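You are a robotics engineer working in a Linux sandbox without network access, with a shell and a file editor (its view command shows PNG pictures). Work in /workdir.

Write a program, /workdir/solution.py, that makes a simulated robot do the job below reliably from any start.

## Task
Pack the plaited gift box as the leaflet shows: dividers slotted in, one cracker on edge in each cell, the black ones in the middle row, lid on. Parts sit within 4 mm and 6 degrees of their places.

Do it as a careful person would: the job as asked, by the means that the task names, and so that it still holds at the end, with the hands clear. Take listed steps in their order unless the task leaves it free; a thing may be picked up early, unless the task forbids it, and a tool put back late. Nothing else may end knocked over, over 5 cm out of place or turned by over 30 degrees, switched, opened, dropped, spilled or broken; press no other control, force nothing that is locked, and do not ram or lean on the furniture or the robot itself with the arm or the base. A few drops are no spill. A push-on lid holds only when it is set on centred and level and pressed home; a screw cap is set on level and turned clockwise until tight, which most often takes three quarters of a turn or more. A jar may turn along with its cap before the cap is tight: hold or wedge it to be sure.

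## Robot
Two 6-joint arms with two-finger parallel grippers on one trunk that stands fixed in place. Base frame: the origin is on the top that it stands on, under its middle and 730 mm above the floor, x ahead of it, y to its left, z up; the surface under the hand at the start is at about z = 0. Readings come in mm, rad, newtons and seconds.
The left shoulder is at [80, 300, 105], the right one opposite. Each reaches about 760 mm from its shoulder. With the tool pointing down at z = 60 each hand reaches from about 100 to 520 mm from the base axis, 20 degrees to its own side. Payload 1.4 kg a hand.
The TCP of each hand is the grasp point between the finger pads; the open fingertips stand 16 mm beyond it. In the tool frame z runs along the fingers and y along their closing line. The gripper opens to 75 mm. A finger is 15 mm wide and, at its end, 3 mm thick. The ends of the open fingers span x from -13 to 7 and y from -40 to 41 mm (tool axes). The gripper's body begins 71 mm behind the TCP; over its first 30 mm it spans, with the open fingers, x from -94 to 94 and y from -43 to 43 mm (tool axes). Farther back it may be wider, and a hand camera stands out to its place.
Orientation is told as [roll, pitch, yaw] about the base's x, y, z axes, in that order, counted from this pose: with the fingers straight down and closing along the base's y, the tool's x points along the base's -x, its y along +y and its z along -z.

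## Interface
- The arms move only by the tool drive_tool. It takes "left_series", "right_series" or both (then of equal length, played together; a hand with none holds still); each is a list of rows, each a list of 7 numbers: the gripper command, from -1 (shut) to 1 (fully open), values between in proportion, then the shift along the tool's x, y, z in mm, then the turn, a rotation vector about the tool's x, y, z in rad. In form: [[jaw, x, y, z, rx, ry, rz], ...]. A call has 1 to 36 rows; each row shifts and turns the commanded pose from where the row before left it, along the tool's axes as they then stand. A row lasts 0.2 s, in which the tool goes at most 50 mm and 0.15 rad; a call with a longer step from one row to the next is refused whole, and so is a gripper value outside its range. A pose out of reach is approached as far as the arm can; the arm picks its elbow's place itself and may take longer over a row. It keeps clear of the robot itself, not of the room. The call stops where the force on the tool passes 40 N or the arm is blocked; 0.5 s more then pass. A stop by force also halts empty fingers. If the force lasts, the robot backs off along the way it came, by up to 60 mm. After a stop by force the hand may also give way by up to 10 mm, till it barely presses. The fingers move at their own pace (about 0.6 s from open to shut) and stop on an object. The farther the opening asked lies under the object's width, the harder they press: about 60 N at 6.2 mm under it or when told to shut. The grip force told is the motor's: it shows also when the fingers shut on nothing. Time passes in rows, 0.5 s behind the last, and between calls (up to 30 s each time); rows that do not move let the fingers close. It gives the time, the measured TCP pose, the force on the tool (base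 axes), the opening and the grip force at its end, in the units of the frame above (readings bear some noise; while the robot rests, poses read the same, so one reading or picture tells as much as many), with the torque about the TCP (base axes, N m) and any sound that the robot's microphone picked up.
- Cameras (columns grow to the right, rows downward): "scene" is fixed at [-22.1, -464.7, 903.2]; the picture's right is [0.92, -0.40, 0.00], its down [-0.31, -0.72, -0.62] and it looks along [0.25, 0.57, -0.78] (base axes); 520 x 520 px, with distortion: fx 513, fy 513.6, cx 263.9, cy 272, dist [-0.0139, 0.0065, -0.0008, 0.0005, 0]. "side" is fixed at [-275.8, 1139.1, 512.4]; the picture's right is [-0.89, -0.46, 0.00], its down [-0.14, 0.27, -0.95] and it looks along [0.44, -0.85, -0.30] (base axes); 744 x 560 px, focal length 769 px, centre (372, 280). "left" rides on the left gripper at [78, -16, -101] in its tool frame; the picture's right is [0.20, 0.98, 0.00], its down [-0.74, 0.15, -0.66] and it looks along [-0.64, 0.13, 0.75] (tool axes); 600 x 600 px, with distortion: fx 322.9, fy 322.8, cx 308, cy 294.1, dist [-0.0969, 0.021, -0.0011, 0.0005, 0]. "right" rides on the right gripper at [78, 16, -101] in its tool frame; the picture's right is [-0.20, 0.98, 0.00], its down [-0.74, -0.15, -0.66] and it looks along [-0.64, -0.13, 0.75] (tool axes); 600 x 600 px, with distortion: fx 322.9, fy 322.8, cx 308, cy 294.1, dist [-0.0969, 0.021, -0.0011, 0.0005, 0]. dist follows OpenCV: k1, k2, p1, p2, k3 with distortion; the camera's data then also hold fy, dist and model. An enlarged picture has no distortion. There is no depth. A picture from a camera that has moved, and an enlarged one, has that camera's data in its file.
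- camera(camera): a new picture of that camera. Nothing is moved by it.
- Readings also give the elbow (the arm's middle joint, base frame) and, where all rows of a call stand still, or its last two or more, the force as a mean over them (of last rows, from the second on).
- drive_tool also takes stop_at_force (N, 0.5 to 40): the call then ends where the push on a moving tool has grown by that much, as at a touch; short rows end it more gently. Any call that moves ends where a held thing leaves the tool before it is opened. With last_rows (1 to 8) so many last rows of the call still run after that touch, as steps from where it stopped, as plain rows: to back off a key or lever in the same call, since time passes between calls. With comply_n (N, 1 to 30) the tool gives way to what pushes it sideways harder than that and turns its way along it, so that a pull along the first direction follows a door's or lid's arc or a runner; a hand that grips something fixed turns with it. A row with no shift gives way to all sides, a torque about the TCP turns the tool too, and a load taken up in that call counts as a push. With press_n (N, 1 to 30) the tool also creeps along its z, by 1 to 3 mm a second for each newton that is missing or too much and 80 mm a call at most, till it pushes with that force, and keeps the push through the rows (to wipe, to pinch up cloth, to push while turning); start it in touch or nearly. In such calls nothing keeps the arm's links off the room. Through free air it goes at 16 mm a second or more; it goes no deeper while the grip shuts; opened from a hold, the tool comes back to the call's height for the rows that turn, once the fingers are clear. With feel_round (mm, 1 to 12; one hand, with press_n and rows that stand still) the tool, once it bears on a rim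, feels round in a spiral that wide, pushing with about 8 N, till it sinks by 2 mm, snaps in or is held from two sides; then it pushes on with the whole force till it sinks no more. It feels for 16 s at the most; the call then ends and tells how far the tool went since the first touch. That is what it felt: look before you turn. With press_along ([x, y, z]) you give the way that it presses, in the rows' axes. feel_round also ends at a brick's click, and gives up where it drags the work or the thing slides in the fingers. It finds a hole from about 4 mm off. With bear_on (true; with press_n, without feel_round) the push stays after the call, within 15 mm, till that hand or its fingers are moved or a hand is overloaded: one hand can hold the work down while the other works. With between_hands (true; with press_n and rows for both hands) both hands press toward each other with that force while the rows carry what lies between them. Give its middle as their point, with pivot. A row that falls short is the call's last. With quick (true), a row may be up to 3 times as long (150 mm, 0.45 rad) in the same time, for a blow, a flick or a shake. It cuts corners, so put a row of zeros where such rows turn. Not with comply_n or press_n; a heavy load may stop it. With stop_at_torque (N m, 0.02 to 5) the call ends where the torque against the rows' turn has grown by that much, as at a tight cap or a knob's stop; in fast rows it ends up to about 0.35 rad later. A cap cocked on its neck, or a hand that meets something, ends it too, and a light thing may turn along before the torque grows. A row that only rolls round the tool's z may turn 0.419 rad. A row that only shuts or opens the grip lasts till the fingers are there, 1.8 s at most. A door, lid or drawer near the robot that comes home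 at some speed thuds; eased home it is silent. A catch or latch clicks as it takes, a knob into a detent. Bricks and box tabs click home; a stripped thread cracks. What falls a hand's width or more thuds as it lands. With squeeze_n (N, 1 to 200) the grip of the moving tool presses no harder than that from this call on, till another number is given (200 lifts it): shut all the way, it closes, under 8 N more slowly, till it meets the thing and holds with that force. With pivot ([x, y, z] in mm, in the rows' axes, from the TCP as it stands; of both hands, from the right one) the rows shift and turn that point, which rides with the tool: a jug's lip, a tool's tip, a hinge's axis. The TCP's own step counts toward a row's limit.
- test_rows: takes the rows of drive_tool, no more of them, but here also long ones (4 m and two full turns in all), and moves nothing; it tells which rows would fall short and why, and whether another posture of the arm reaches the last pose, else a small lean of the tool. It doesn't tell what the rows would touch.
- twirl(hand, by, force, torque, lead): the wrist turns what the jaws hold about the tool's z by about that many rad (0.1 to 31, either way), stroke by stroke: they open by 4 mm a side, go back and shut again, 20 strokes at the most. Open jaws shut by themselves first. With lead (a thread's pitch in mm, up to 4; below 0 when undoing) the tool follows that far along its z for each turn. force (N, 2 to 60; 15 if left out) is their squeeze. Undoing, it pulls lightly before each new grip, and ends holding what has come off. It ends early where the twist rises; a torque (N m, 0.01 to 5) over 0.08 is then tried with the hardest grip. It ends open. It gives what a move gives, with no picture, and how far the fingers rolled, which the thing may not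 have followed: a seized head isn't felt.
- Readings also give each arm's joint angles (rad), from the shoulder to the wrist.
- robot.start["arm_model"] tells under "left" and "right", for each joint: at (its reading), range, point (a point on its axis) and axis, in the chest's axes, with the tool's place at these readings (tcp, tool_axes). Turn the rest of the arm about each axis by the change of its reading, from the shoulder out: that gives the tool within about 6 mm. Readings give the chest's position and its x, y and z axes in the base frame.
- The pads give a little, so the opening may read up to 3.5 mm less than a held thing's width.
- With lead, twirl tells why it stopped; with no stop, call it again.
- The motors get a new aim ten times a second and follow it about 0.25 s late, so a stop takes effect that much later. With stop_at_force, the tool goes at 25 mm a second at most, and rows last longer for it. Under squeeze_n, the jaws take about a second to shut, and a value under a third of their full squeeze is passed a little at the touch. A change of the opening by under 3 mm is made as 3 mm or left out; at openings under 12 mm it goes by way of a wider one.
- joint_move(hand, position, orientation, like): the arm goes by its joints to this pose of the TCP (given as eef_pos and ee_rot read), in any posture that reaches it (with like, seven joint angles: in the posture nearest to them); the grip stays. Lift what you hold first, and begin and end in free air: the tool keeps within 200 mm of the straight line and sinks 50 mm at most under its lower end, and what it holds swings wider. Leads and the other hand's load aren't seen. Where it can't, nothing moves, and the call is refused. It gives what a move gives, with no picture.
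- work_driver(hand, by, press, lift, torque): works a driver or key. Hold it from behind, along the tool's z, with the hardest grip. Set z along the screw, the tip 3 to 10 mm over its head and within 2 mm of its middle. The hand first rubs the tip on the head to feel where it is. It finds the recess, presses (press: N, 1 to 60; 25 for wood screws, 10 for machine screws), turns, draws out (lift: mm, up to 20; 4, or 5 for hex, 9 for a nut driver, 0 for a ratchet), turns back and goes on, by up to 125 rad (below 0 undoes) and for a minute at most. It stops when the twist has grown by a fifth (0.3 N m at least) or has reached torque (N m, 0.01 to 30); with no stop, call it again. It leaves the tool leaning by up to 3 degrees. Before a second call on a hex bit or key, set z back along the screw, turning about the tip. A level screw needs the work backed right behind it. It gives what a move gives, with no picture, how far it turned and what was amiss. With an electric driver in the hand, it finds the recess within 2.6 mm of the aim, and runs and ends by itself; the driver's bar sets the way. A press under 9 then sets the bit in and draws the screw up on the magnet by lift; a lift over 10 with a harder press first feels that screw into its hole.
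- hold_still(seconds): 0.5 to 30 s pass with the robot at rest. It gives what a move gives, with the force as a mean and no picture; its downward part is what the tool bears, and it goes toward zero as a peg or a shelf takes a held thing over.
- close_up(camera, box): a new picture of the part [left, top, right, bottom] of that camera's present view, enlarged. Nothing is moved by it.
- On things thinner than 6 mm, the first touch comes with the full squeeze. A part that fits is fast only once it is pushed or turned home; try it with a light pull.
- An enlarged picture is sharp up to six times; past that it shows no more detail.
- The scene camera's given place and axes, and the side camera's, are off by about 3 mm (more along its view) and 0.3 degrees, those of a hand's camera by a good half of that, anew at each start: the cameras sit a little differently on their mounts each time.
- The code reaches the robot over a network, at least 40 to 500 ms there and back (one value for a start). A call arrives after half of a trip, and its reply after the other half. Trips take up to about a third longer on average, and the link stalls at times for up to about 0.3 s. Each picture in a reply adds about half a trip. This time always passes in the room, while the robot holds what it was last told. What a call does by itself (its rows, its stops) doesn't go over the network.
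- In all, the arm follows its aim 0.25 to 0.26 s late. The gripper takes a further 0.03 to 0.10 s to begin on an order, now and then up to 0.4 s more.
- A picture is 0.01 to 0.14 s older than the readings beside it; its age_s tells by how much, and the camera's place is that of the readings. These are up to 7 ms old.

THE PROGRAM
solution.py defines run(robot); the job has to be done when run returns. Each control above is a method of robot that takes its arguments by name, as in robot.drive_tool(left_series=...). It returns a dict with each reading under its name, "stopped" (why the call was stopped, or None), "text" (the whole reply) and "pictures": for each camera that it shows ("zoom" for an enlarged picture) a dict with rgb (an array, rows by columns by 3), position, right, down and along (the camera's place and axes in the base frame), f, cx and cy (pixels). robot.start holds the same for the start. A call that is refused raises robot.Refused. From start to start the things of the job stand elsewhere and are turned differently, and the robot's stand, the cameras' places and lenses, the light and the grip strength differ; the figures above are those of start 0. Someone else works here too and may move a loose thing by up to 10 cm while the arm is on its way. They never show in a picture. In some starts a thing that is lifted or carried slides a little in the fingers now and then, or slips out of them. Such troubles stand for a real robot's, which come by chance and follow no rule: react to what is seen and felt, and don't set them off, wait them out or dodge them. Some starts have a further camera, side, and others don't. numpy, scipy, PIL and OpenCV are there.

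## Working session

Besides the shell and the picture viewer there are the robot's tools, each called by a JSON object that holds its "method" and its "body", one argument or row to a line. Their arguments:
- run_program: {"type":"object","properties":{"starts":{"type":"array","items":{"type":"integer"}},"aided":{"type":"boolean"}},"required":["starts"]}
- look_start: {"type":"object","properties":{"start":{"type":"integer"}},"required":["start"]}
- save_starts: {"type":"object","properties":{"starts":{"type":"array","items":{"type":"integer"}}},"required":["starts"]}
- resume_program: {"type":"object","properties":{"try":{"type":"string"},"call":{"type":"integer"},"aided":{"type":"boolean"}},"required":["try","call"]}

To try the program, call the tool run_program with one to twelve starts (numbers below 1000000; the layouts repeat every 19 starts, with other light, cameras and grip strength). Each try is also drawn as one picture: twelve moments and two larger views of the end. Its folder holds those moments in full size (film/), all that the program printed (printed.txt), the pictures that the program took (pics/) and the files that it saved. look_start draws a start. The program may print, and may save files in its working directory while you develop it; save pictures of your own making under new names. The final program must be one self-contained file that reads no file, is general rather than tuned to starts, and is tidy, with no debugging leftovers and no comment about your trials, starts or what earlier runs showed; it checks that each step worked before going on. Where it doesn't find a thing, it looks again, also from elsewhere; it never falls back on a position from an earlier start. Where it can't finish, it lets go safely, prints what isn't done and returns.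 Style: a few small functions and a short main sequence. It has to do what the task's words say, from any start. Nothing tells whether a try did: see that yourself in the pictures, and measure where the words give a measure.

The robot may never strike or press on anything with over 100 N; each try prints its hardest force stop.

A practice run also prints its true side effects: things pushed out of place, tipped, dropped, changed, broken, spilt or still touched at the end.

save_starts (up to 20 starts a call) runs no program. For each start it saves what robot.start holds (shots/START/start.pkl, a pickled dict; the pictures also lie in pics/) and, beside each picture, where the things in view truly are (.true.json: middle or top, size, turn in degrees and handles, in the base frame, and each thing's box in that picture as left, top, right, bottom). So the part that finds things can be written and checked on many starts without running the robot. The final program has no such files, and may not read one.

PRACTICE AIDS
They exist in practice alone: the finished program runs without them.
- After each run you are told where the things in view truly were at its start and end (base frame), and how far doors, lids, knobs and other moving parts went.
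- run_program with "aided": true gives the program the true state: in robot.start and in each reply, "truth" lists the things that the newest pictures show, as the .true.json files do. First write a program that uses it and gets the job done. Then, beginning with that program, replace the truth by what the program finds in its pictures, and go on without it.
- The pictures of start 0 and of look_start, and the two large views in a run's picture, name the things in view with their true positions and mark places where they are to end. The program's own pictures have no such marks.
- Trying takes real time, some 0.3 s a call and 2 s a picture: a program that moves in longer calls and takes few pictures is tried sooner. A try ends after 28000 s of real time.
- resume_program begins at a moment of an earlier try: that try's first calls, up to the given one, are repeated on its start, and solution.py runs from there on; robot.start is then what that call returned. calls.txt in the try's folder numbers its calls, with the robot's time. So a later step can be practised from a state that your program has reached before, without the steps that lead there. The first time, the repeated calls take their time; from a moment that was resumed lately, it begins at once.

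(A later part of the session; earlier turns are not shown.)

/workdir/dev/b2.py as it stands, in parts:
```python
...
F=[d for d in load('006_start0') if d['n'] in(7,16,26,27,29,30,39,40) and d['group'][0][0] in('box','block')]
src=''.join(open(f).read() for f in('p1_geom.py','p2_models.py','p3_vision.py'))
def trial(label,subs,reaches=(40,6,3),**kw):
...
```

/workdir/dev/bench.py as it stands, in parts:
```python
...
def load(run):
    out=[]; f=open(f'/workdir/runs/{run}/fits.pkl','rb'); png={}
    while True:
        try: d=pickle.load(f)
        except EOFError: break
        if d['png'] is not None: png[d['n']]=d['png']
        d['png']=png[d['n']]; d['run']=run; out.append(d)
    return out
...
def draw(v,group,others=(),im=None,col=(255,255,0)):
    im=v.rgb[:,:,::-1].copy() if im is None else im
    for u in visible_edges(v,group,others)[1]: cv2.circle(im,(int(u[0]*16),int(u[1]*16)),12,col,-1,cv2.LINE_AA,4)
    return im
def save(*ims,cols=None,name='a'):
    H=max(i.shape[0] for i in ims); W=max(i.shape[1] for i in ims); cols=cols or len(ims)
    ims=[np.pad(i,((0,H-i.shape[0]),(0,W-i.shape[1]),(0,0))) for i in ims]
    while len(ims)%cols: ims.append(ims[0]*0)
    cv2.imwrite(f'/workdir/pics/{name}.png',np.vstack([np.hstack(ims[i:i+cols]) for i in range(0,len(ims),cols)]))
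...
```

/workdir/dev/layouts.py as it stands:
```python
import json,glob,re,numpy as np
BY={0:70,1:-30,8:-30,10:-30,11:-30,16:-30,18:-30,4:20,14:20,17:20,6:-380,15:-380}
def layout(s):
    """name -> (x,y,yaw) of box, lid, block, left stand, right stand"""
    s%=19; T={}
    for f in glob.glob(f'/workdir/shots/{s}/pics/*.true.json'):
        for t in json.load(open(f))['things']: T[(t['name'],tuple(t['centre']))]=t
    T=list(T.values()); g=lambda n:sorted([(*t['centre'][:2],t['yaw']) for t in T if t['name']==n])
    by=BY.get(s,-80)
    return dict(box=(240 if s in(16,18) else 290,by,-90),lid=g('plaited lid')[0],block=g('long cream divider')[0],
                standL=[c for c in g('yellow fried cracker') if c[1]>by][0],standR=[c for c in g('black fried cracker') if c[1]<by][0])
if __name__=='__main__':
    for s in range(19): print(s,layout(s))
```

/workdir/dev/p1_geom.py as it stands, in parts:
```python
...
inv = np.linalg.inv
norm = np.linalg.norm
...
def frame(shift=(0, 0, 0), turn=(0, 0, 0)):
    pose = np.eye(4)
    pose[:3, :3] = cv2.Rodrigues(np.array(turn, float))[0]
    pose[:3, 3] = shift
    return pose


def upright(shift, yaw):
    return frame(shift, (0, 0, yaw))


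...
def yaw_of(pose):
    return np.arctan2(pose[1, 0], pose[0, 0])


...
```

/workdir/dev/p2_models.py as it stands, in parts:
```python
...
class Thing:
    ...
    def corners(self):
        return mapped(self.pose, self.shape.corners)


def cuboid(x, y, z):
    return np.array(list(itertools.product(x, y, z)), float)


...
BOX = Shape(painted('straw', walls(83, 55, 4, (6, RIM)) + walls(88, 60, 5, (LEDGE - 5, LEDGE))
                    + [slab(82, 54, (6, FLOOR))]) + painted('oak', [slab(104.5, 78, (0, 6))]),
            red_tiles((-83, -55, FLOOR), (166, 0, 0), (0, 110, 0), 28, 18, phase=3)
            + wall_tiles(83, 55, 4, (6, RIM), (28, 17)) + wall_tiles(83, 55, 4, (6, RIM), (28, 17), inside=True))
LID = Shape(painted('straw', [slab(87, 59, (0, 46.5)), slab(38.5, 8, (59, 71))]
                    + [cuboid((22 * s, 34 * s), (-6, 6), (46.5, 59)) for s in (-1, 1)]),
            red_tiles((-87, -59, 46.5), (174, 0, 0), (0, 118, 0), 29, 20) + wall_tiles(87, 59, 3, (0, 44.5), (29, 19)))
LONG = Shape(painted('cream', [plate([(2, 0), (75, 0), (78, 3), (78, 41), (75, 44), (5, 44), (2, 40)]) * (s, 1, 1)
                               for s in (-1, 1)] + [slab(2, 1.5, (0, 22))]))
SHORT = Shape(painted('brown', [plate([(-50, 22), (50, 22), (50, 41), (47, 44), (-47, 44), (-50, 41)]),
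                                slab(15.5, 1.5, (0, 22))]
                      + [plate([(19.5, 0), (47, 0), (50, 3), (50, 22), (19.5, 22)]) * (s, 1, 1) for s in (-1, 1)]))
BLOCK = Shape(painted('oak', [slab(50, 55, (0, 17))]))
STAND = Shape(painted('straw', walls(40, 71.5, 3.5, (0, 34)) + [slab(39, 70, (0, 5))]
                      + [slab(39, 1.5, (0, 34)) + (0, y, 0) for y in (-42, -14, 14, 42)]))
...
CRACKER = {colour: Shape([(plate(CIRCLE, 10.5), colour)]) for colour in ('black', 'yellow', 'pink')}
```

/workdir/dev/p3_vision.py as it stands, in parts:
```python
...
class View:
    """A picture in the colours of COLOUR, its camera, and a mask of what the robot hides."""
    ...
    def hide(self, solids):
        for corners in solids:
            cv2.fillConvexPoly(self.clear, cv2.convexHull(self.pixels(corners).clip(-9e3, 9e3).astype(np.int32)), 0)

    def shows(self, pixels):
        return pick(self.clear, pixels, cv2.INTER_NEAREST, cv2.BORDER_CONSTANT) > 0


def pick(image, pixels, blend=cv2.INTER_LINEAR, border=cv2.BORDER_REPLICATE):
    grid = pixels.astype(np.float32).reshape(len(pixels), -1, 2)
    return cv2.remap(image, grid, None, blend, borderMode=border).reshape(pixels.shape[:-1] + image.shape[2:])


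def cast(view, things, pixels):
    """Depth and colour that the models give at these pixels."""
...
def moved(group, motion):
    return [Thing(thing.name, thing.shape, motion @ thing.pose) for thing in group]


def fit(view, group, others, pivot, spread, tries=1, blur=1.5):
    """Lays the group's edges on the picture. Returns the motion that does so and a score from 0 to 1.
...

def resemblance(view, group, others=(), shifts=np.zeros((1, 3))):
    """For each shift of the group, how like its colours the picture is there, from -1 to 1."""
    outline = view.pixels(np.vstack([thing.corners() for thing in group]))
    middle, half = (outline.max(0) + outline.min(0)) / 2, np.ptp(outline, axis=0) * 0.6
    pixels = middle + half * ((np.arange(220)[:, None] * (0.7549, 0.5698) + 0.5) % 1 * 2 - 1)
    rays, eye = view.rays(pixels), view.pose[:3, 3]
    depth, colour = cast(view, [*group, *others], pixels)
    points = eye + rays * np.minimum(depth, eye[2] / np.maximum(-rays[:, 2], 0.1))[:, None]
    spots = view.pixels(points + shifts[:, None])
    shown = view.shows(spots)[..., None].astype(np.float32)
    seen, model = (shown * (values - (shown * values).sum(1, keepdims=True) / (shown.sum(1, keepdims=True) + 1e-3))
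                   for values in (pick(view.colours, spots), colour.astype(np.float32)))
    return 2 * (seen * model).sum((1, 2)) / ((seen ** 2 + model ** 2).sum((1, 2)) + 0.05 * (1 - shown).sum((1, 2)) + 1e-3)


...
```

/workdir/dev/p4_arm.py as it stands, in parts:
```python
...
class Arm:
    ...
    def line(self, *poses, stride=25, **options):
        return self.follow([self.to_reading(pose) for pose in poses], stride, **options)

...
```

{"method": "run_program", "body": {
  "starts": [1019,1020,1021,1022,1023,1024,1025,1027,1028,1032,1041,1031]
}}

```text
start 1019: the program ran to its end; ended at 27 s after 10 calls; force stops 0; side effects: none; picture: runs/008_start1019/film.png
truly, at the start (base frame, mm): plaited lid middle [446.0, -273.0, 36.0], turned -101.0 degrees; long cream divider middle [463.0, 43.0, 27.0], turned -80.0 degrees; long cream divider middle [500.0, 50.0, 27.0], turned -80.0 degrees; short brown divider middle [425.0, 36.0, 27.0], turned -80.0 degrees; black fried cracker middle [228.0, 155.0, 38.0], turned -76.0 degrees; yellow fried cracker middle [282.0, 168.0, 38.0], turned -76.0 degrees; pink fried cracker middle [336.0, 182.0, 38.0], turned -76.0 degrees; pink fried cracker middle [181.0, -328.0, 38.0], turned -72.0 degrees; black fried cracker middle [235.0, -311.0, 38.0], turned -72.0 degrees; yellow fried cracker middle [288.0, -294.0, 38.0], turned -72.0 degrees; clear lid middle [445.0, 340.0, 13.0], turned -90.0 degrees; orange crank wheel middle [308.0, 295.0, 23.0], turned -90.0 degrees; white gear middle [320.0, 390.0, 6.0], turned -90.0 degrees; brass bush middle [235.0, 320.0, 5.0], turned -90.0 degrees; cooling stand middle [282.0, 168.0, 17.0], turned -76.0 degrees; cooling stand middle [235.0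, -311.0, 17.0], turned -72.0 degrees
truly, at the end (base frame, mm): plaited lid middle [446.0, -273.0, 36.0], turned -101.0 degrees; long cream divider middle [463.0, 43.0, 27.0], turned -80.0 degrees; long cream divider middle [500.0, 50.0, 27.0], turned -80.0 degrees; short brown divider middle [425.0, 36.0, 27.0], turned -80.0 degrees; black fried cracker middle [228.0, 155.0, 38.0], turned -76.0 degrees; yellow fried cracker middle [282.0, 168.0, 38.0], turned -76.0 degrees; pink fried cracker middle [336.0, 182.0, 38.0], turned -76.0 degrees; pink fried cracker middle [181.0, -328.0, 38.0], turned -72.0 degrees; black fried cracker middle [235.0, -311.0, 38.0], turned -72.0 degrees; yellow fried cracker middle [288.0, -294.0, 38.0], turned -72.0 degrees

start 1020: the program ran to its end; ended at 25 s after 10 calls; force stops 0; side effects: none; picture: runs/008_start1020/film.png
truly, at the start (base frame, mm): plaited lid middle [453.0, -162.0, 36.0], turned -99.0 degrees; long cream divider middle [444.0, 61.0, 27.0], turned -94.0 degrees; long cream divider middle [482.0, 58.0, 27.0], turned -94.0 degrees; short brown divider middle [406.0, 64.0, 27.0], turned -94.0 degrees; black fried cracker middle [225.0, 144.0, 38.0], turned -95.0 degrees; yellow fried cracker middle [281.0, 139.0, 38.0], turned -95.0 degrees; pink fried cracker middle [337.0, 135.0, 38.0], turned -95.0 degrees; pink fried cracker middle [202.0, -291.0, 38.0], turned -121.0 degrees; black fried cracker middle [250.0, -320.0, 38.0], turned -121.0 degrees; yellow fried cracker middle [298.0, -349.0, 38.0], turned -121.0 degrees; clear lid middle [445.0, 340.0, 13.0], turned -90.0 degrees; orange crank wheel middle [308.0, 295.0, 23.0], turned -90.0 degrees; white gear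 middle [320.0, 390.0, 6.0], turned -90.0 degrees; cooling stand middle [250.0, -320.0, 17.0], turned -121.0 degrees; brass bush middle [235.0, 320.0, 5.0], turned -90.0 degrees; red rubber pad middle [245.0, 395.0, 5.0], turned -90.0 degrees
truly, at the end (base frame, mm): plaited lid middle [453.0, -162.0, 36.0], turned -99.0 degrees; long cream divider middle [444.0, 61.0, 27.0], turned -94.0 degrees; long cream divider middle [482.0, 58.0, 27.0], turned -94.0 degrees; short brown divider middle [406.0, 64.0, 27.0], turned -94.0 degrees; black fried cracker middle [225.0, 144.0, 38.0], turned -95.0 degrees; yellow fried cracker middle [281.0, 139.0, 38.0], turned -95.0 degrees; pink fried cracker middle [337.0, 135.0, 38.0], turned -95.0 degrees; pink fried cracker middle [202.0, -291.0, 38.0], turned -121.0 degrees; black fried cracker middle [250.0, -320.0, 38.0], turned -121.0 degrees; yellow fried cracker middle [298.0, -349.0, 38.0], turned -121.0 degrees

start 1021: the program ran to its end; ended at 30 s after 10 calls; force stops 0; side effects: none; picture: runs/008_start1021/film.png
truly, at the start (base frame, mm): plaited lid middle [437.0, -190.0, 36.0], turned -75.0 degrees; long cream divider middle [463.0, 172.0, 27.0], turned -78.0 degrees; long cream divider middle [500.0, 180.0, 27.0], turned -78.0 degrees; short brown divider middle [426.0, 164.0, 27.0], turned -78.0 degrees; black fried cracker middle [161.0, 236.0, 38.0], turned -89.0 degrees; yellow fried cracker middle [217.0, 238.0, 38.0], turned -89.0 degrees; pink fried cracker middle [273.0, 239.0, 38.0], turned -89.0 degrees; pink fried cracker middle [193.0, -200.0, 38.0], turned -66.0 degrees; black fried cracker middle [244.0, -178.0, 38.0], turned -66.0 degrees; yellow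 fried cracker middle [295.0, -155.0, 38.0], turned -66.0 degrees; orange crank wheel middle [308.0, 395.0, 23.0], turned -90.0 degrees; slotted block middle [463.0, 172.0, 9.0], turned -78.0 degrees; clear lid middle [445.0, 440.0, 13.0], turned -90.0 degrees; cooling stand middle [217.0, 238.0, 17.0], turned -89.0 degrees; cooling stand middle [244.0, -178.0, 17.0], turned -66.0 degrees; brass bush middle [235.0, 420.0, 5.0], turned -90.0 degrees
truly, at the end (base frame, mm): plaited lid middle [437.0, -190.0, 36.0], turned -75.0 degrees; long cream divider middle [463.0, 172.0, 27.0], turned -78.0 degrees; long cream divider middle [500.0, 180.0, 27.0], turned -78.0 degrees; short brown divider middle [426.0, 164.0, 27.0], turned -78.0 degrees; black fried cracker middle [161.0, 236.0, 38.0], turned -89.0 degrees; yellow fried cracker middle [217.0, 238.0, 38.0], turned -89.0 degrees; pink fried cracker middle [273.0, 239.0, 38.0], turned -89.0 degrees; pink fried cracker middle [193.0, -200.0, 38.0], turned -66.0 degrees; black fried cracker middle [244.0, -178.0, 38.0], turned -66.0 degrees; yellow fried cracker middle [295.0, -155.0, 38.0], turned -66.0 degrees

start 1022: the program ran to its end; ended at 26 s after 10 calls; force stops 0; side effects: none; picture: runs/008_start1022/film.png
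truly, at the start (base frame, mm): plaited lid middle [456.0, -377.0, 36.0], turned 81.0 degrees; long cream divider middle [450.0, -138.0, 27.0], turned -92.0 degrees; long cream divider middle [488.0, -139.0, 27.0], turned -92.0 degrees; short brown divider middle [412.0, -137.0, 27.0], turned -92.0 degrees; black fried cracker middle [239.0, -180.0, 38.0], turned -63.0 degrees; yellow fried cracker middle [289.0, -154.0, 38.0], turned -63.0 degrees; pink fried cracker middle [339.0, -128.0, 38.0], turned -63.0 degrees; pink fried cracker middle [138.0, -570.0, 38.0], turned -119.0 degrees; black fried cracker middle [188.0, -597.0, 38.0], turned -119.0 degrees; yellow fried cracker middle [237.0, -624.0, 38.0], turned -119.0 degrees; blue gear bridge middle [405.0, 311.0, 19.0], turned -90.0 degrees; spinner base middle [295.0, 311.0, 77.0], turned -90.0 degrees; green axle cap middle [480.0, 240.0, 9.0], turned -90.0 degrees; plaited gift box middle [290.0, -380.0, 32.0], turned -90.0 degrees; small yellow gear middle [485.0, 170.0, 12.0], turned -90.0 degrees; slotted block middle [450.0, -138.0, 9.0], turned -92.0 degrees
truly, at the end (base frame, mm): plaited lid middle [456.0, -377.0, 36.0], turned 81.0 degrees; long cream divider middle [450.0, -138.0, 27.0], turned -92.0 degrees; long cream divider middle [488.0, -139.0, 27.0], turned -92.0 degrees; short brown divider middle [412.0, -137.0, 27.0], turned -92.0 degrees; black fried cracker middle [239.0, -180.0, 38.0], turned -63.0 degrees; yellow fried cracker middle [289.0, -154.0, 38.0], turned -63.0 degrees; pink fried cracker middle [339.0, -128.0, 38.0], turned -63.0 degrees; pink fried cracker middle [138.0, -570.0, 38.0], turned -119.0 degrees; black fried cracker middle [188.0, -597.0, 38.0], turned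 -119.0 degrees; yellow fried cracker middle [237.0, -624.0, 38.0], turned -119.0 degrees

start 1023: the program ran to its end; ended at 26 s after 10 calls; force stops 0; side effects: none; picture: runs/008_start1023/film.png
truly, at the start (base frame, mm): plaited lid middle [420.0, -230.0, 36.0], turned -90.0 degrees; long cream divider middle [385.0, 186.0, 27.0], turned -93.0 degrees; long cream divider middle [423.0, 184.0, 27.0], turned -93.0 degrees; short brown divider middle [347.0, 188.0, 27.0], turned -93.0 degrees; black fried cracker middle [172.0, 220.0, 38.0], turned -112.0 degrees; yellow fried cracker middle [224.0, 199.0, 38.0], turned -112.0 degrees; pink fried cracker middle [276.0, 178.0, 38.0], turned -112.0 degrees; pink fried cracker middle [206.0, -266.0, 38.0], turned -70.0 degrees; black fried cracker middle [258.0, -247.0, 38.0], turned -70.0 degrees; yellow fried cracker middle [311.0, -227.0, 38.0], turned -70.0 degrees; clear lid middle [395.0, 390.0, 13.0], turned -90.0 degrees; slotted block middle [385.0, 186.0, 9.0], turned -93.0 degrees; cooling stand middle [258.0, -247.0, 17.0], turned -70.0 degrees; orange crank wheel middle [258.0, 345.0, 23.0], turned -90.0 degrees; white gear middle [270.0, 440.0, 6.0], turned -90.0 degrees; cooling stand middle [224.0, 199.0, 17.0], turned -112.0 degrees
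truly, at the end (base frame, mm): plaited lid middle [420.0, -230.0, 36.0], turned -90.0 degrees; long cream divider middle [385.0, 186.0, 27.0], turned -93.0 degrees; long cream divider middle [423.0, 184.0, 27.0], turned -93.0 degrees; short brown divider middle [347.0, 188.0, 27.0], turned -93.0 degrees; black fried cracker middle [172.0, 220.0, 38.0], turned -112.0 degrees; yellow fried cracker middle [224.0, 199.0, 38.0], turned -112.0 degrees; pink fried cracker middle [276.0, 178.0, 38.0], turned -112.0 degrees; pink fried cracker middle [206.0, -266.0, 38.0], turned -70.0 degrees; black fried cracker middle [258.0, -247.0, 38.0], turned -70.0 degrees; yellow fried cracker middle [311.0, -227.0, 38.0], turned -70.0 degrees

start 1024: the program ran to its end; ended at 25 s after 10 calls; force stops 0; side effects: none; picture: runs/008_start1024/film.png
truly, at the start (base frame, mm): plaited lid middle [441.0, -96.0, 36.0], turned -96.0 degrees; long cream divider middle [449.0, 204.0, 27.0], turned -99.0 degrees; long cream divider middle [486.0, 199.0, 27.0], turned -99.0 degrees; short brown divider middle [411.0, 210.0, 27.0], turned -99.0 degrees; black fried cracker middle [180.0, 247.0, 38.0], turned -93.0 degrees; yellow fried cracker middle [236.0, 244.0, 38.0], turned -93.0 degrees; pink fried cracker middle [292.0, 241.0, 38.0], turned -93.0 degrees; pink fried cracker middle [173.0, -175.0, 38.0], turned -93.0 degrees; black fried cracker middle [228.0, -178.0, 38.0], turned -93.0 degrees; yellow fried cracker middle [284.0, -181.0, 38.0], turned -93.0 degrees; slotted block middle [449.0, 204.0, 9.0], turned -99.0 degrees; orange crank wheel middle [308.0, 395.0, 23.0], turned -90.0 degrees; clear lid middle [445.0, 440.0, 13.0], turned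 -90.0 degrees; cooling stand middle [236.0, 244.0, 17.0], turned -93.0 degrees; brass bush middle [235.0, 420.0, 5.0], turned -90.0 degrees; cooling stand middle [228.0, -178.0, 17.0], turned -93.0 degrees
truly, at the end (base frame, mm): plaited lid middle [441.0, -96.0, 36.0], turned -96.0 degrees; long cream divider middle [449.0, 204.0, 27.0], turned -99.0 degrees; long cream divider middle [486.0, 199.0, 27.0], turned -99.0 degrees; short brown divider middle [411.0, 210.0, 27.0], turned -99.0 degrees; black fried cracker middle [180.0, 247.0, 38.0], turned -93.0 degrees; yellow fried cracker middle [236.0, 244.0, 38.0], turned -93.0 degrees; pink fried cracker middle [292.0, 241.0, 38.0], turned -93.0 degrees; pink fried cracker middle [173.0, -175.0, 38.0], turned -93.0 degrees; black fried cracker middle [228.0, -178.0, 38.0], turned -93.0 degrees; yellow fried cracker middle [284.0, -181.0, 38.0], turned -93.0 degrees

start 1025: the program ran to its end; ended at 27 s after 10 calls; force stops 0; side effects: none; picture: runs/008_start1025/film.png
truly, at the start (base frame, mm): plaited lid middle [420.0, -230.0, 36.0], turned -90.0 degrees; long cream divider middle [405.0, 144.0, 27.0], turned -96.0 degrees; long cream divider middle [443.0, 140.0, 27.0], turned -96.0 degrees; short brown divider middle [367.0, 148.0, 27.0], turned -96.0 degrees; black fried cracker middle [184.0, 181.0, 38.0], turned -66.0 degrees; yellow fried cracker middle [235.0, 204.0, 38.0], turned -66.0 degrees; pink fried cracker middle [286.0, 226.0, 38.0], turned -66.0 degrees; pink fried cracker middle [211.0, -221.0, 38.0], turned -84.0 degrees; black fried cracker middle [266.0, -215.0, 38.0], turned -84.0 degrees; yellow fried cracker middle [322.0, -210.0,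 38.0], turned -84.0 degrees; clear lid middle [395.0, 390.0, 13.0], turned -90.0 degrees; orange crank wheel middle [258.0, 345.0, 23.0], turned -90.0 degrees; slotted block middle [405.0, 144.0, 9.0], turned -96.0 degrees; cooling stand middle [266.0, -215.0, 17.0], turned -84.0 degrees; cooling stand middle [235.0, 204.0, 17.0], turned -66.0 degrees; white gear middle [270.0, 440.0, 6.0], turned -90.0 degrees
truly, at the end (base frame, mm): plaited lid middle [420.0, -230.0, 36.0], turned -90.0 degrees; long cream divider middle [405.0, 144.0, 27.0], turned -96.0 degrees; long cream divider middle [443.0, 140.0, 27.0], turned -96.0 degrees; short brown divider middle [367.0, 148.0, 27.0], turned -96.0 degrees; black fried cracker middle [184.0, 181.0, 38.0], turned -66.0 degrees; yellow fried cracker middle [235.0, 204.0, 38.0], turned -66.0 degrees; pink fried cracker middle [286.0, 226.0, 38.0], turned -66.0 degrees; pink fried cracker middle [211.0, -221.0, 38.0], turned -84.0 degrees; black fried cracker middle [266.0, -215.0, 38.0], turned -84.0 degrees; yellow fried cracker middle [322.0, -210.0, 38.0], turned -84.0 degrees

start 1027: the program ran to its end; ended at 26 s after 10 calls; force stops 0; side effects: none; picture: runs/008_start1027/film.png
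truly, at the start (base frame, mm): plaited lid middle [448.0, -90.0, 36.0], turned -80.0 degrees; long cream divider middle [439.0, 143.0, 27.0], turned -94.0 degrees; long cream divider middle [477.0, 141.0, 27.0], turned -94.0 degrees; short brown divider middle [401.0, 145.0, 27.0], turned -94.0 degrees; black fried cracker middle [176.0, 124.0, 38.0], turned -53.0 degrees; yellow fried cracker middle [221.0, 158.0, 38.0], turned -53.0 degrees; pink fried cracker middle [266.0, 191.0, 38.0], turned -53.0 degrees; pink fried cracker middle [190.0, -185.0, 38.0], turned -116.0 degrees; black fried cracker middle [240.0, -210.0, 38.0], turned -116.0 degrees; yellow fried cracker middle [290.0, -235.0, 38.0], turned -116.0 degrees; orange crank wheel middle [308.0, 345.0, 23.0], turned -90.0 degrees; clear lid middle [445.0, 390.0, 13.0], turned -90.0 degrees; slotted block middle [439.0, 143.0, 9.0], turned -94.0 degrees; white gear middle [320.0, 440.0, 6.0], turned -90.0 degrees; cooling stand middle [240.0, -210.0, 17.0], turned -116.0 degrees; brass bush middle [235.0, 370.0, 5.0], turned -90.0 degrees
truly, at the end (base frame, mm): plaited lid middle [448.0, -90.0, 36.0], turned -80.0 degrees; long cream divider middle [439.0, 143.0, 27.0], turned -94.0 degrees; long cream divider middle [477.0, 141.0, 27.0], turned -94.0 degrees; short brown divider middle [401.0, 145.0, 27.0], turned -94.0 degrees; black fried cracker middle [176.0, 124.0, 38.0], turned -53.0 degrees; yellow fried cracker middle [221.0, 158.0, 38.0], turned -53.0 degrees; pink fried cracker middle [266.0, 191.0, 38.0], turned -53.0 degrees; pink fried cracker middle [190.0, -185.0, 38.0], turned -116.0 degrees; black fried cracker middle [240.0, -210.0, 38.0], turned -116.0 degrees; yellow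 fried cracker middle [290.0, -235.0, 38.0], turned -116.0 degrees

start 1028: the program ran to its end; ended at 27 s after 10 calls; force stops 0; side effects: none; picture: runs/008_start1028/film.png
truly, at the start (base frame, mm): plaited lid middle [457.0, -212.0, 36.0], turned -92.0 degrees; long cream divider middle [461.0, 15.0, 27.0], turned -84.0 degrees; long cream divider middle [499.0, 19.0, 27.0], turned -84.0 degrees; short brown divider middle [423.0, 11.0, 27.0], turned -84.0 degrees; black fried cracker middle [239.0, 162.0, 38.0], turned -104.0 degrees; yellow fried cracker middle [293.0, 148.0, 38.0], turned -104.0 degrees; pink fried cracker middle [348.0, 135.0, 38.0], turned -104.0 degrees; pink fried cracker middle [225.0, -293.0, 38.0], turned -71.0 degrees; black fried cracker middle [278.0, -276.0, 38.0], turned -71.0 degrees; yellow fried cracker middle [332.0, -258.0, 38.0], turned -71.0 degrees; clear lid middle [445.0, 340.0, 13.0], turned -90.0 degrees; orange crank wheel middle [308.0, 295.0, 23.0], turned -90.0 degrees; white gear middle [320.0, 390.0, 6.0], turned -90.0 degrees; cooling stand middle [278.0, -276.0, 17.0], turned -71.0 degrees; brass bush middle [235.0, 320.0, 5.0], turned -90.0 degrees; cooling stand middle [293.0, 148.0, 17.0], turned -104.0 degrees
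truly, at the end (base frame, mm): plaited lid middle [457.0, -212.0, 36.0], turned -92.0 degrees; long cream divider middle [461.0, 15.0, 27.0], turned -84.0 degrees; long cream divider middle [499.0, 19.0, 27.0], turned -84.0 degrees; short brown divider middle [423.0, 11.0, 27.0], turned -84.0 degrees; black fried cracker middle [239.0, 162.0, 38.0], turned -104.0 degrees; yellow fried cracker middle [293.0, 148.0, 38.0], turned -104.0 degrees; pink fried cracker middle [348.0, 135.0, 38.0], turned -104.0 degrees; pink fried cracker middle [225.0, -293.0, 38.0], turned -71.0 degrees; black fried cracker middle [278.0, -276.0, 38.0], turned -71.0 degrees; yellow fried cracker middle [332.0, -258.0, 38.0], turned -71.0 degrees

start 1032: the program ran to its end; ended at 27 s after 10 calls; force stops 0; side effects: none; picture: runs/008_start1032/film.png
truly, at the start (base frame, mm): plaited lid middle [431.0, -603.0, 36.0], turned -64.0 degrees; long cream divider middle [453.0, -160.0, 27.0], turned -121.0 degrees; long cream divider middle [486.0, -179.0, 27.0], turned -121.0 degrees; short brown divider middle [421.0, -140.0, 27.0], turned -121.0 degrees; black fried cracker middle [166.0, -141.0, 38.0], turned -97.0 degrees; yellow fried cracker middle [222.0, -148.0, 38.0], turned -97.0 degrees; pink fried cracker middle [277.0, -155.0, 38.0], turned -97.0 degrees; pink fried cracker middle [165.0, -576.0, 38.0], turned -121.0 degrees; black fried cracker middle [213.0, -605.0, 38.0], turned -121.0 degrees; yellow fried cracker middle [261.0, -633.0, 38.0], turned -121.0 degrees; blue gear bridge middle [405.0, 311.0, 19.0], turned -90.0 degrees; spinner base middle [295.0, 311.0, 77.0], turned -90.0 degrees; green axle cap middle [480.0, 240.0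, 9.0], turned -90.0 degrees; plaited gift box middle [290.0, -380.0, 32.0], turned -90.0 degrees; small yellow gear middle [485.0, 170.0, 12.0], turned -90.0 degrees; slotted block middle [453.0, -160.0, 9.0], turned -121.0 degrees
truly, at the end (base frame, mm): plaited lid middle [431.0, -603.0, 36.0], turned -64.0 degrees; long cream divider middle [453.0, -160.0, 27.0], turned -121.0 degrees; long cream divider middle [486.0, -179.0, 27.0], turned -121.0 degrees; short brown divider middle [421.0, -140.0, 27.0], turned -121.0 degrees; black fried cracker middle [166.0, -141.0, 38.0], turned -97.0 degrees; yellow fried cracker middle [222.0, -148.0, 38.0], turned -97.0 degrees; pink fried cracker middle [277.0, -155.0, 38.0], turned -97.0 degrees; pink fried cracker middle [165.0, -576.0, 38.0], turned -121.0 degrees; black fried cracker middle [213.0, -605.0, 38.0], turned -121.0 degrees; yellow fried cracker middle [261.0, -633.0, 38.0], turned -121.0 degrees

start 1041: the program ran to its end; ended at 25 s after 10 calls; force stops 0; side effects: none; picture: runs/008_start1041/film.png
truly, at the start (base frame, mm): plaited lid middle [456.0, -377.0, 36.0], turned 81.0 degrees; long cream divider middle [450.0, -138.0, 27.0], turned -92.0 degrees; long cream divider middle [488.0, -139.0, 27.0], turned -92.0 degrees; short brown divider middle [412.0, -137.0, 27.0], turned -92.0 degrees; black fried cracker middle [239.0, -180.0, 38.0], turned -63.0 degrees; yellow fried cracker middle [289.0, -154.0, 38.0], turned -63.0 degrees; pink fried cracker middle [339.0, -128.0, 38.0], turned -63.0 degrees; pink fried cracker middle [138.0, -570.0, 38.0], turned -119.0 degrees; black fried cracker middle [188.0, -597.0, 38.0], turned -119.0 degrees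; yellow fried cracker middle [237.0, -624.0, 38.0], turned -119.0 degrees; blue gear bridge middle [405.0, 311.0, 19.0], turned -90.0 degrees; spinner base middle [295.0, 311.0, 77.0], turned -90.0 degrees; green axle cap middle [480.0, 240.0, 9.0], turned -90.0 degrees; plaited gift box middle [290.0, -380.0, 32.0], turned -90.0 degrees; small yellow gear middle [485.0, 170.0, 12.0], turned -90.0 degrees; slotted block middle [450.0, -138.0, 9.0], turned -92.0 degrees
truly, at the end (base frame, mm): plaited lid middle [456.0, -377.0, 36.0], turned 81.0 degrees; long cream divider middle [450.0, -138.0, 27.0], turned -92.0 degrees; long cream divider middle [488.0, -139.0, 27.0], turned -92.0 degrees; short brown divider middle [412.0, -137.0, 27.0], turned -92.0 degrees; black fried cracker middle [239.0, -180.0, 38.0], turned -63.0 degrees; yellow fried cracker middle [289.0, -154.0, 38.0], turned -63.0 degrees; pink fried cracker middle [339.0, -128.0, 38.0], turned -63.0 degrees; pink fried cracker middle [138.0, -570.0, 38.0], turned -119.0 degrees; black fried cracker middle [188.0, -597.0, 38.0], turned -119.0 degrees; yellow fried cracker middle [237.0, -624.0, 38.0], turned -119.0 degrees

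start 1031: the program ran to its end; ended at 27 s after 10 calls; force stops 0; side effects: none; picture: runs/008_start1031/film.png
truly, at the start (base frame, mm): plaited lid middle [436.0, -359.0, 36.0], turned -91.0 degrees; long cream divider middle [463.0, 155.0, 27.0], turned -96.0 degrees; long cream divider middle [501.0, 151.0, 27.0], turned -96.0 degrees; short brown divider middle [425.0, 159.0, 27.0], turned -96.0 degrees; black fried cracker middle [162.0, 143.0, 38.0], turned -115.0 degrees; yellow fried cracker middle [212.0, 119.0, 38.0], turned -115.0 degrees; pink fried cracker middle [263.0, 95.0, 38.0], turned -115.0 degrees; pink fried cracker middle [199.0, -292.0, 38.0], turned -95.0 degrees; black fried cracker middle [255.0, -297.0, 38.0], turned -95.0 degrees; yellow fried cracker middle [311.0, -302.0, 38.0], turned -95.0 degrees; clear lid middle [445.0, 340.0, 13.0], turned -90.0 degrees; orange crank wheel middle [308.0, 295.0, 23.0], turned -90.0 degrees; white gear middle [320.0, 390.0, 6.0], turned -90.0 degrees; cooling stand middle [255.0, -297.0, 17.0], turned -95.0 degrees; slotted block middle [463.0, 155.0, 9.0], turned -96.0 degrees; brass bush middle [235.0, 320.0, 5.0], turned -90.0 degrees
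truly, at the end (base frame, mm): plaited lid middle [436.0, -359.0, 36.0], turned -91.0 degrees; long cream divider middle [463.0, 155.0, 27.0], turned -96.0 degrees; long cream divider middle [501.0, 151.0, 27.0], turned -96.0 degrees; short brown divider middle [425.0, 159.0, 27.0], turned -96.0 degrees; black fried cracker middle [162.0, 143.0, 38.0], turned -115.0 degrees; yellow fried cracker middle [212.0, 119.0, 38.0], turned -115.0 degrees; pink fried cracker middle [263.0, 95.0, 38.0], turned -115.0 degrees; pink fried cracker middle [199.0, -292.0, 38.0], turned -95.0 degrees; black fried cracker middle [255.0, -297.0, 38.0], turned -95.0 degrees; yellow fried cracker middle [311.0, -302.0, 38.0], turned -95.0 degrees
```

```bash
cd /workdir/dev
cat > sv.py <<'E'
from bench import *
from layouts import layout
import glob
E=np.eye(4)
def stand(*c): return [Thing('stand',STAND,E)]+[Thing(k,CRACKER[k],frame((0,y,38.5))) for k,y in zip(c,(-56,0,56))]
GR=dict(box=[Thing('box',BOX,E)],lid=[Thing('lid',LID,E)],block=[Thing('block',BLOCK,E)]+[Thing('d',s,frame((0,y,5))) for s,y in((SHORT,-38),(LONG,0),(LONG,38))],
 standL=stand('black','yellow','pink'),standR=stand('pink','black','yellow'),standX=stand('black','pink','yellow'))
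STARTS=sorted(int(p[-4:]) for p in glob.glob('/workdir/runs/008_start*'))
def scene(s):
    d=pickle.load(open(f'/workdir/runs/008_start{s}/log.pkl','rb')); P=d['P']
    p=dict(P[0],rgb=np.vstack([np.hstack([P[0]['rgb'],P[1]['rgb']]),np.hstack([P[2]['rgb'],P[3]['rgb']])])); v=View(p); v.rgb=p['rgb']; v.hide(d['solids']); return v
def true(s,n): x,y,a=layout(s)[n]; return moved(GR[n],upright((x,y,0),np.radians(a)))
if __name__=='__main__':
    ims=[]
    for s in STARTS:
        v=scene(s); im=v.rgb[:,:,::-1].copy(); o=[]
        for n in layout(s):
            g=true(s,n); M,sc=fit(v,g,[],g[0].pose,np.array([6,6,1,.004,.004,.03]),3); gg=moved(g,M); draw(v,gg,im=im); o.append('%s %.2f %.2f %s'%(n[-3:],sc,resemblance(v,gg)[0],(gg[0].pose-g[0].pose)[:3,3].round()))
        print(s,*o); ims.append(cv2.resize(im,(500,500),interpolation=cv2.INTER_AREA))
    print([(p['f'],p['cx'],p['cy']) for p in pickle.load(open(f'/workdir/runs/008_start{s}/log.pkl','rb'))['P']])
    save(*ims,cols=4)
E
python3 sv.py | sed 's/\. / /g; s/\.\]/]/g'
```

```text
1019 box 0.40 0.44 [ 2  2 -0] lid 0.52 0.43 [2 3 2] ock 0.51 0.55 [2 2 0] ndL 0.39 0.57 [ 2  3 -0] ndR 0.35 0.65 [1 3 0]
1020 box 0.35 0.32 [-3 -2  1] lid 0.44 0.24 [-2 -3  1] ock 0.55 0.59 [-3 -1  1] ndL 0.35 0.48 [-2 -1  0] ndR 0.27 0.54 [-4 -2  0]
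1021 box 0.38 0.36 [3 3 0] lid 0.45 0.34 [ 0 -1  1] ock 0.42 0.58 [1 1 0] ndL 0.41 0.55 [1 3 0] ndR 0.38 0.63 [-2  0  0]
1022 box 0.39 0.36 [-3 -2 -0] lid 0.52 0.28 [-5 -3  1] ock 0.66 0.54 [-3 -2 -0] ndL 0.36 0.49 [-3 -3 -0] ndR 0.39 0.68 [-4 -2  1]
1023 box 0.34 0.57 [-3 -1  1] lid 0.42 0.34 [-4 -2  1] ock 0.67 0.67 [-3 -1  1] ndL 0.39 0.72 [-3 -1  0] ndR 0.34 0.60 [-5 -2  0]
1024 box 0.36 0.39 [ -0 -10  -2] lid 0.54 0.32 [ -3 -11  -0] ock 0.56 0.57 [ -3 -14  -1] ndL 0.33 0.45 [ -1 -14  -1] ndR 0.38 0.66 [-1 -9 -0]
1025 box 0.39 0.41 [ 8 -9 -0] lid 0.43 0.35 [  6 -10   1] ock 0.66 0.60 [  8 -12   0] ndL 0.38 0.48 [  9 -12  -0] ndR 0.33 0.49 [  6 -11  -0]
1027 box 0.28 0.19 [ 6 -3  0] lid 0.42 0.28 [ 5 -2  1] ock 0.56 0.66 [ 5 -1  1] ndL 0.26 0.43 [ 4 -2  0] ndR 0.29 0.44 [ 4 -1  0]
1028 box 0.37 0.46 [1 3 1] lid 0.47 0.41 [1 4 1] ock 0.56 0.51 [1 3 0] ndL 0.35 0.69 [0 3 0] ndR 0.31 0.54 [1 2 0]
1031 box 0.43 0.53 [ 5 -1  1] lid 0.50 0.51 [6 0 1] ock 0.72 0.59 [5 2 0] ndL 0.38 0.55 [ 5 -1 -0] ndR 0.39 0.62 [ 6 -1  0]
1032 box 0.37 0.57 [ 0 -1  1] lid 0.48 0.48 [-1 -2  1] ock 0.61 0.60 [ 1 -0  0] ndL 0.40 0.54 [-0  1  0] ndR 0.42 0.67 [ 1 -2  0]
1041 box 0.32 0.49 [ 1  6 -0] lid 0.36 0.27 [-1  4  0] ock 0.56 0.52 [-0  6  0] ndL 0.41 0.67 [-1  7 -0] ndR 0.36 0.64 [-2 11 -0]
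[(1413.7, 527.6, 543.1), (1415.6, 7.8, 543.3), (1412.3, 527.6, 24.1), (1414.2, 7.8, 24.0)]
```

View /workdir/pics/a.png

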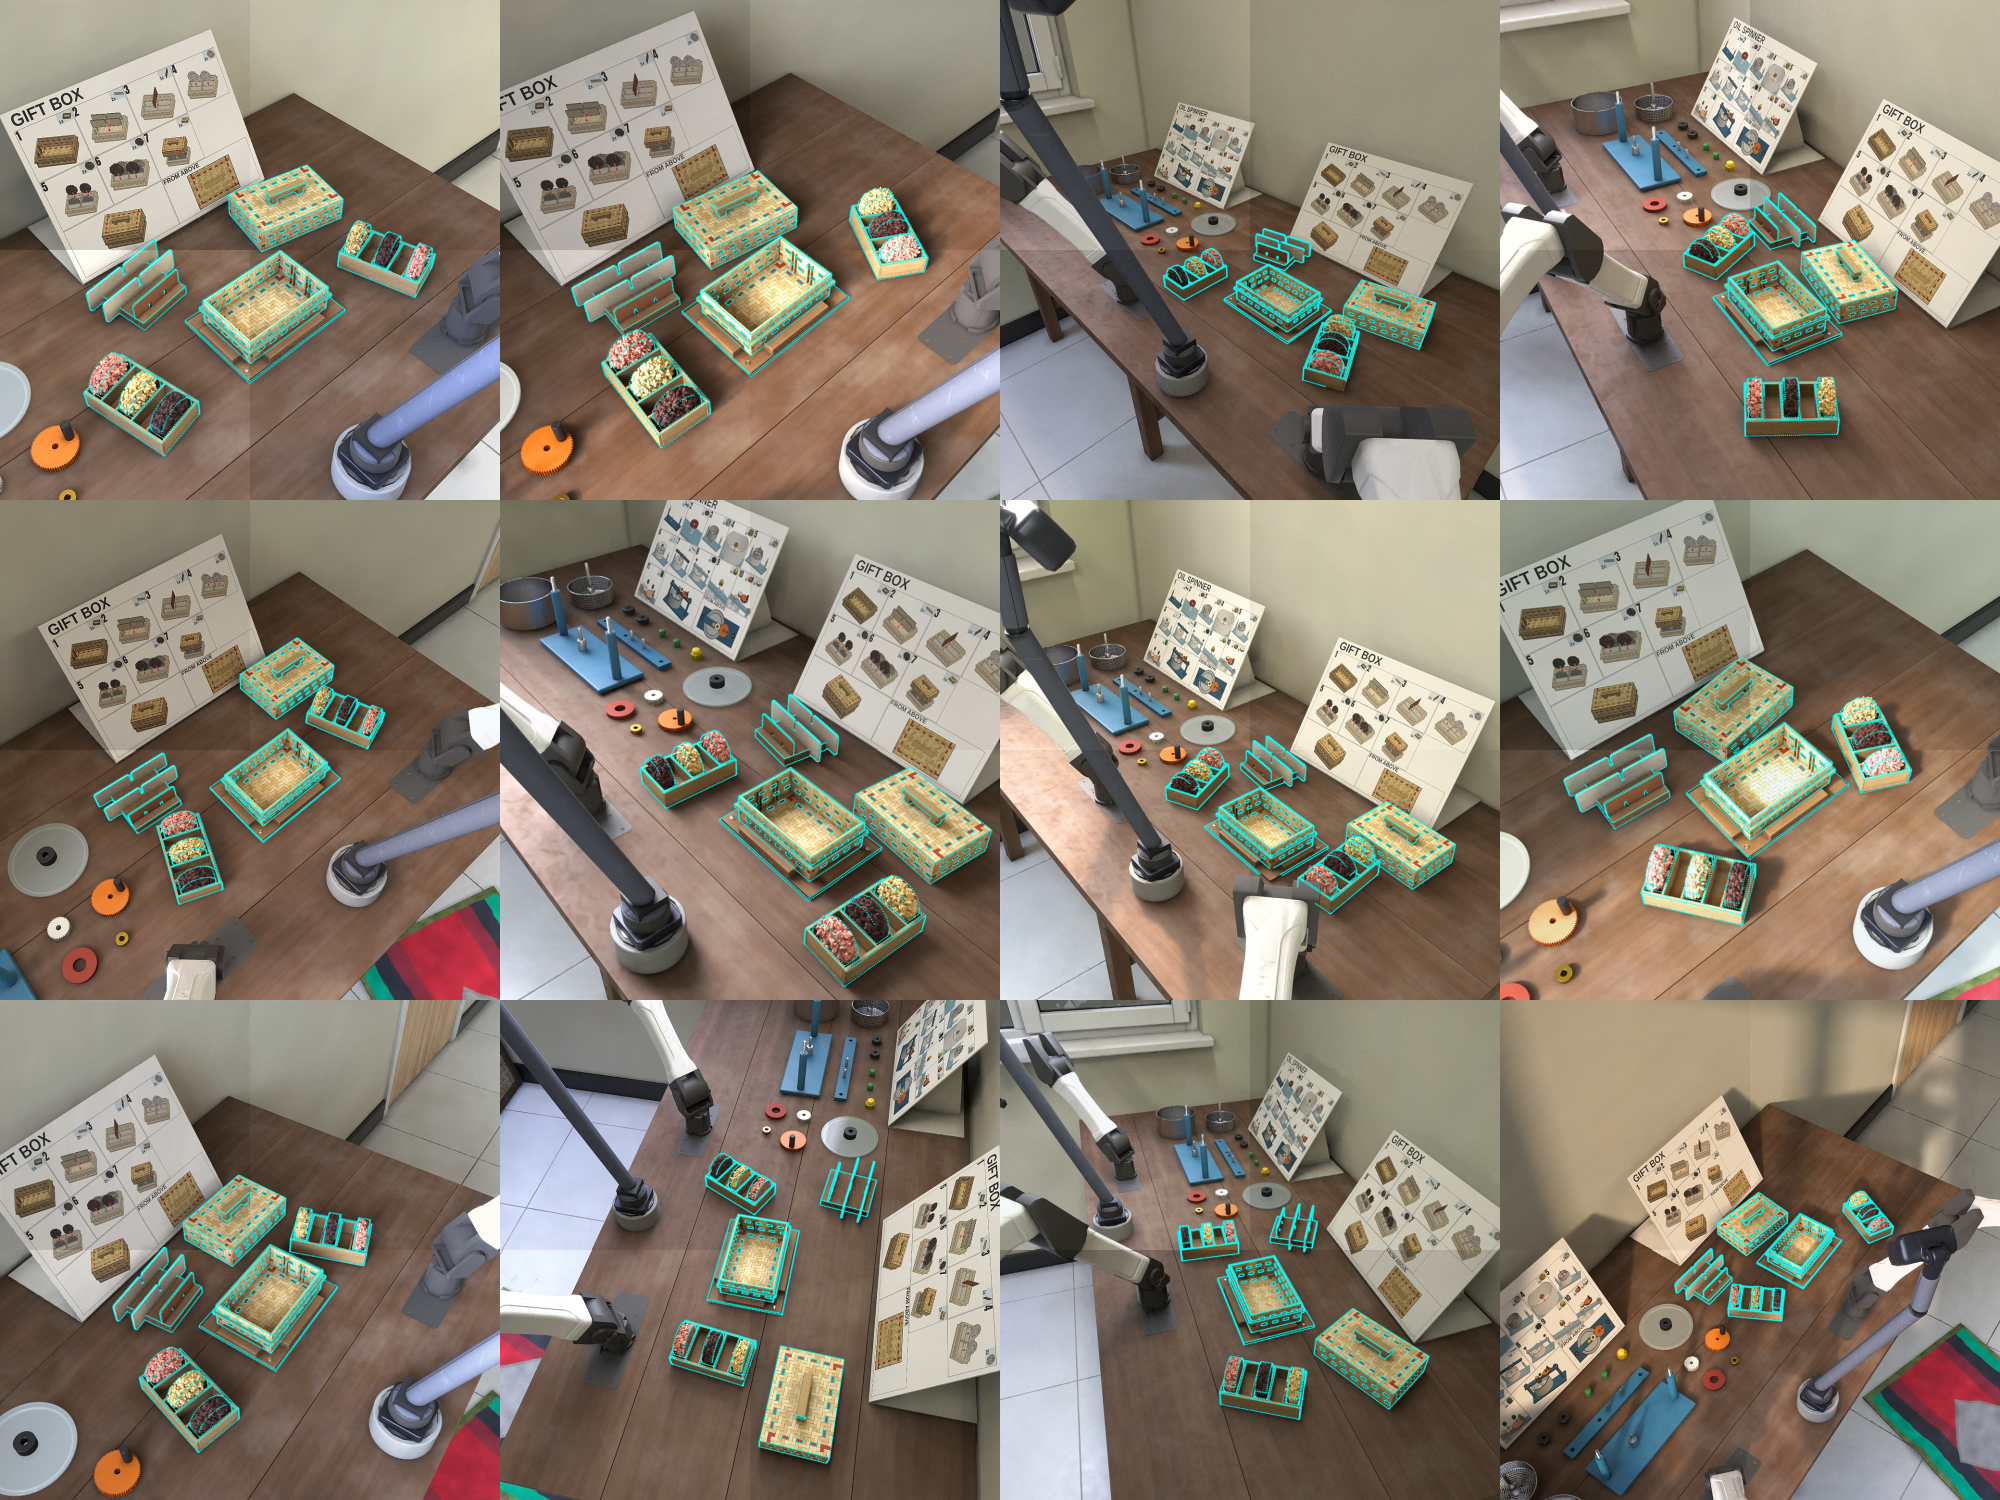

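```bash
cd /workdir/dev; python3 - <<'E'
s=open('p3_vision.py').read()
i=s.index('def resemblance(')
s=s[:i]+'''def resemblance(view, soft, group, others=(), shifts=np.zeros((1, 3))):
    """For each shift of the group, how like its colours the softened picture is there, from -1 to 1."""
    outline = view.pixels(np.vstack([thing.corners() for thing in group]))
    middle, half = (outline.max(0) + outline.min(0)) / 2, np.ptp(outline, axis=0) * 0.55
    pixels = middle + half * ((np.arange(220)[:, None] * (0.7549, 0.5698) + 0.5) % 1 * 2 - 1)
    rays, eye = view.rays(pixels), view.pose[:3, 3]
    depth, colour = cast(view, [*group, *others], pixels)
    points = eye + rays * np.minimum(depth, eye[2] / np.maximum(-rays[:, 2], 0.1))[:, None]
    spots = view.pixels(points + shifts[:, None])
    shown = view.shows(spots)[..., None].astype(np.float32)
    seen, model = (shown * (values - (shown * values).sum(1, keepdims=True) / (shown.sum(1, keepdims=True) + 1e-3))
                   for values in (pick(soft, spots), colour.astype(np.float32)))
    return 2 * (seen * model).sum((1, 2)) / ((seen ** 2 + model ** 2 + 0.05 * (1 - shown)).sum((1, 2)) + 1e-3)


def scan(view, group, centres, others=()):
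    """Seeks an upright group within 100 mm of the centres. Returns its likeliest places as (score, group), best first."""
    distance = norm(np.mean(centres, axis=0) - view.pose[:3, 3])
    soft = cv2.GaussianBlur(view.colours, (0, 0), 3.5 * view.lens[0, 0] / distance)
    shifts, guesses, tried, found = cuboid(np.arange(-96, 97, 12), np.arange(-96, 97, 12), [0]), [], [], []
    for centre, yaw in itertools.product(centres, np.arange(24) * np.pi / 12):
        pose = upright(centre, yaw)
        scores = resemblance(view, soft, moved(group, pose @ inv(group[0].pose)), shifts=shifts)
        guesses.append((scores.max(), frame(shifts[scores.argmax()]) @ pose))
    for _, pose in sorted(guesses, key=lambda guess: -guess[0]):
        if len(tried) < 12 and all(norm((pose - other)[:2] * (60, 60, 0, 1)) > 35 for other in tried):
            tried.append(pose)
            guess = moved(group, pose @ inv(group[0].pose))
            motion, score = fit(view, guess, others, pose, np.array([8, 8, 1, 0.004, 0.004, 0.14]), tries=2)
            found.append((score, resemblance(view, soft, moved(guess, motion), others)[0], len(tried), moved(guess, motion)))
    return sorted(found, key=lambda place: -place[0] - place[1]/2)


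'''
open('p3_vision.py','w').write(s)
E
cat > b3.py <<'E'
from sv import *
for s in STARTS[int(sys.argv[1])::2]:
    v=scene(s); T=layout(s); t=time.time(); line=[]
    centres=[c for c in cuboid((210,410),range(-700,701,200),[0]) if v.shows(v.pixels(c+cuboid((-60,60),(-60,60),[0]))).any()]
    for n,g in GR.items():
        r=scan(v,g,centres); tr=T.get(n,(0,0,0)); o=[]
        for sc,nc,n0,gg in r:
            P=gg[0].pose; e=(norm(P[:2,3]-tr[:2]),(np.degrees(yaw_of(P))-tr[2]+180)%360-180); o.append((e[0]<20 and abs(e[1])<6,sc,nc,n0,e))
        good=[x for x in o if x[0]]; bad=[x for x in o if x[4][0]>40]; f=lambda L:'%2d/%2d#%-2d'%(L[0][1]*100,L[0][2]*100,L[0][3]) if L else '-'*8
        line.append('%s %s%s%s'%(n[-3:],f(good),' ' if o[0][0] else '!',f(bad)[:5]))
    print(s,' | '.join(line),'%.0fs'%(time.time()-t))
E
export OMP_NUM_THREADS=1; python3 b3.py 0 > o0 & python3 b3.py 1 > o1; wait; cat o0 o1
```

```text
1019 box 40/66#2  13/43 | lid 51/53#4  17/67 | ock 51/58#1   7/46 | ndL 39/71#1  21/40 | ndR 34/65#1  20/54 | ndX --------!30/46 28s
1021 box 37/56#2  17/43 | lid 44/47#6  24/60 | ock 48/67#10 22/47 | ndL 41/58#2  23/43 | ndR 37/66#2  27/38 | ndX --------!33/42 21s
1023 box 34/72#2  ----- | lid --------!17/72 | ock 67/72#8   6/52 | ndL 38/77#2  21/32 | ndR 33/68#1  21/51 | ndX --------!28/49 25s
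1025 box 39/48#6  11/44 | lid 42/42#4  15/51 | ock 66/62#1  15/48 | ndL 38/57#2  23/40 | ndR 33/51#1  21/34 | ndX --------!28/35 28s
1028 box 37/63#2  14/34 | lid 46/43#6  16/60 | ock 55/58#1   3/47 | ndL 34/72#1  19/29 | ndR 32/55#4  17/53 | ndX --------!19/56 26s
1032 box 36/64#2  15/43 | lid 48/53#2  17/58 | ock 60/62#1  20/47 | ndL 40/66#5  25/49 | ndR 41/74#3  25/33 | ndX --------!37/54 27s
1020 box 34/50#2  13/39 | lid 43/34#10 16/47 | ock 55/61#1  19/31 | ndL 34/60#1  20/43 | ndR 25/52#8  17/46 | ndX --------!24/37 28s
1022 box 38/40#2  10/30 | lid 51/35#3  17/39 | ock 65/58#2  25/39 | ndL 36/57#1  22/53 | ndR 40/68#2  21/31 | ndX --------!35/51 25s
1024 box 36/46#2  13/31 | lid 54/42#4  16/47 | ock 56/59#1   8/49 | ndL 32/54#3  22/48 | ndR 37/70#1  19/42 | ndX --------!34/49 25s
1027 box 28/33#2  14/27 | lid 41/31#6  12/29 | ock 55/69#1  18/38 | ndL 26/43#3  20/42 | ndR 28/47#7  14/29 | ndX --------!25/36 28s
1031 box 43/60#4  16/58 | lid 49/62#2  27/51 | ock 72/60#4  17/39 | ndL 37/59#1  19/38 | ndR 39/70#2  21/40 | ndX --------!35/52 29s
1041 box 31/62#2  11/32 | lid 35/41#11 19/61 | ock 56/60#1  26/36 | ndL 40/67#1  20/52 | ndR 35/66#1  21/44 | ndX --------!31/52 26s
```

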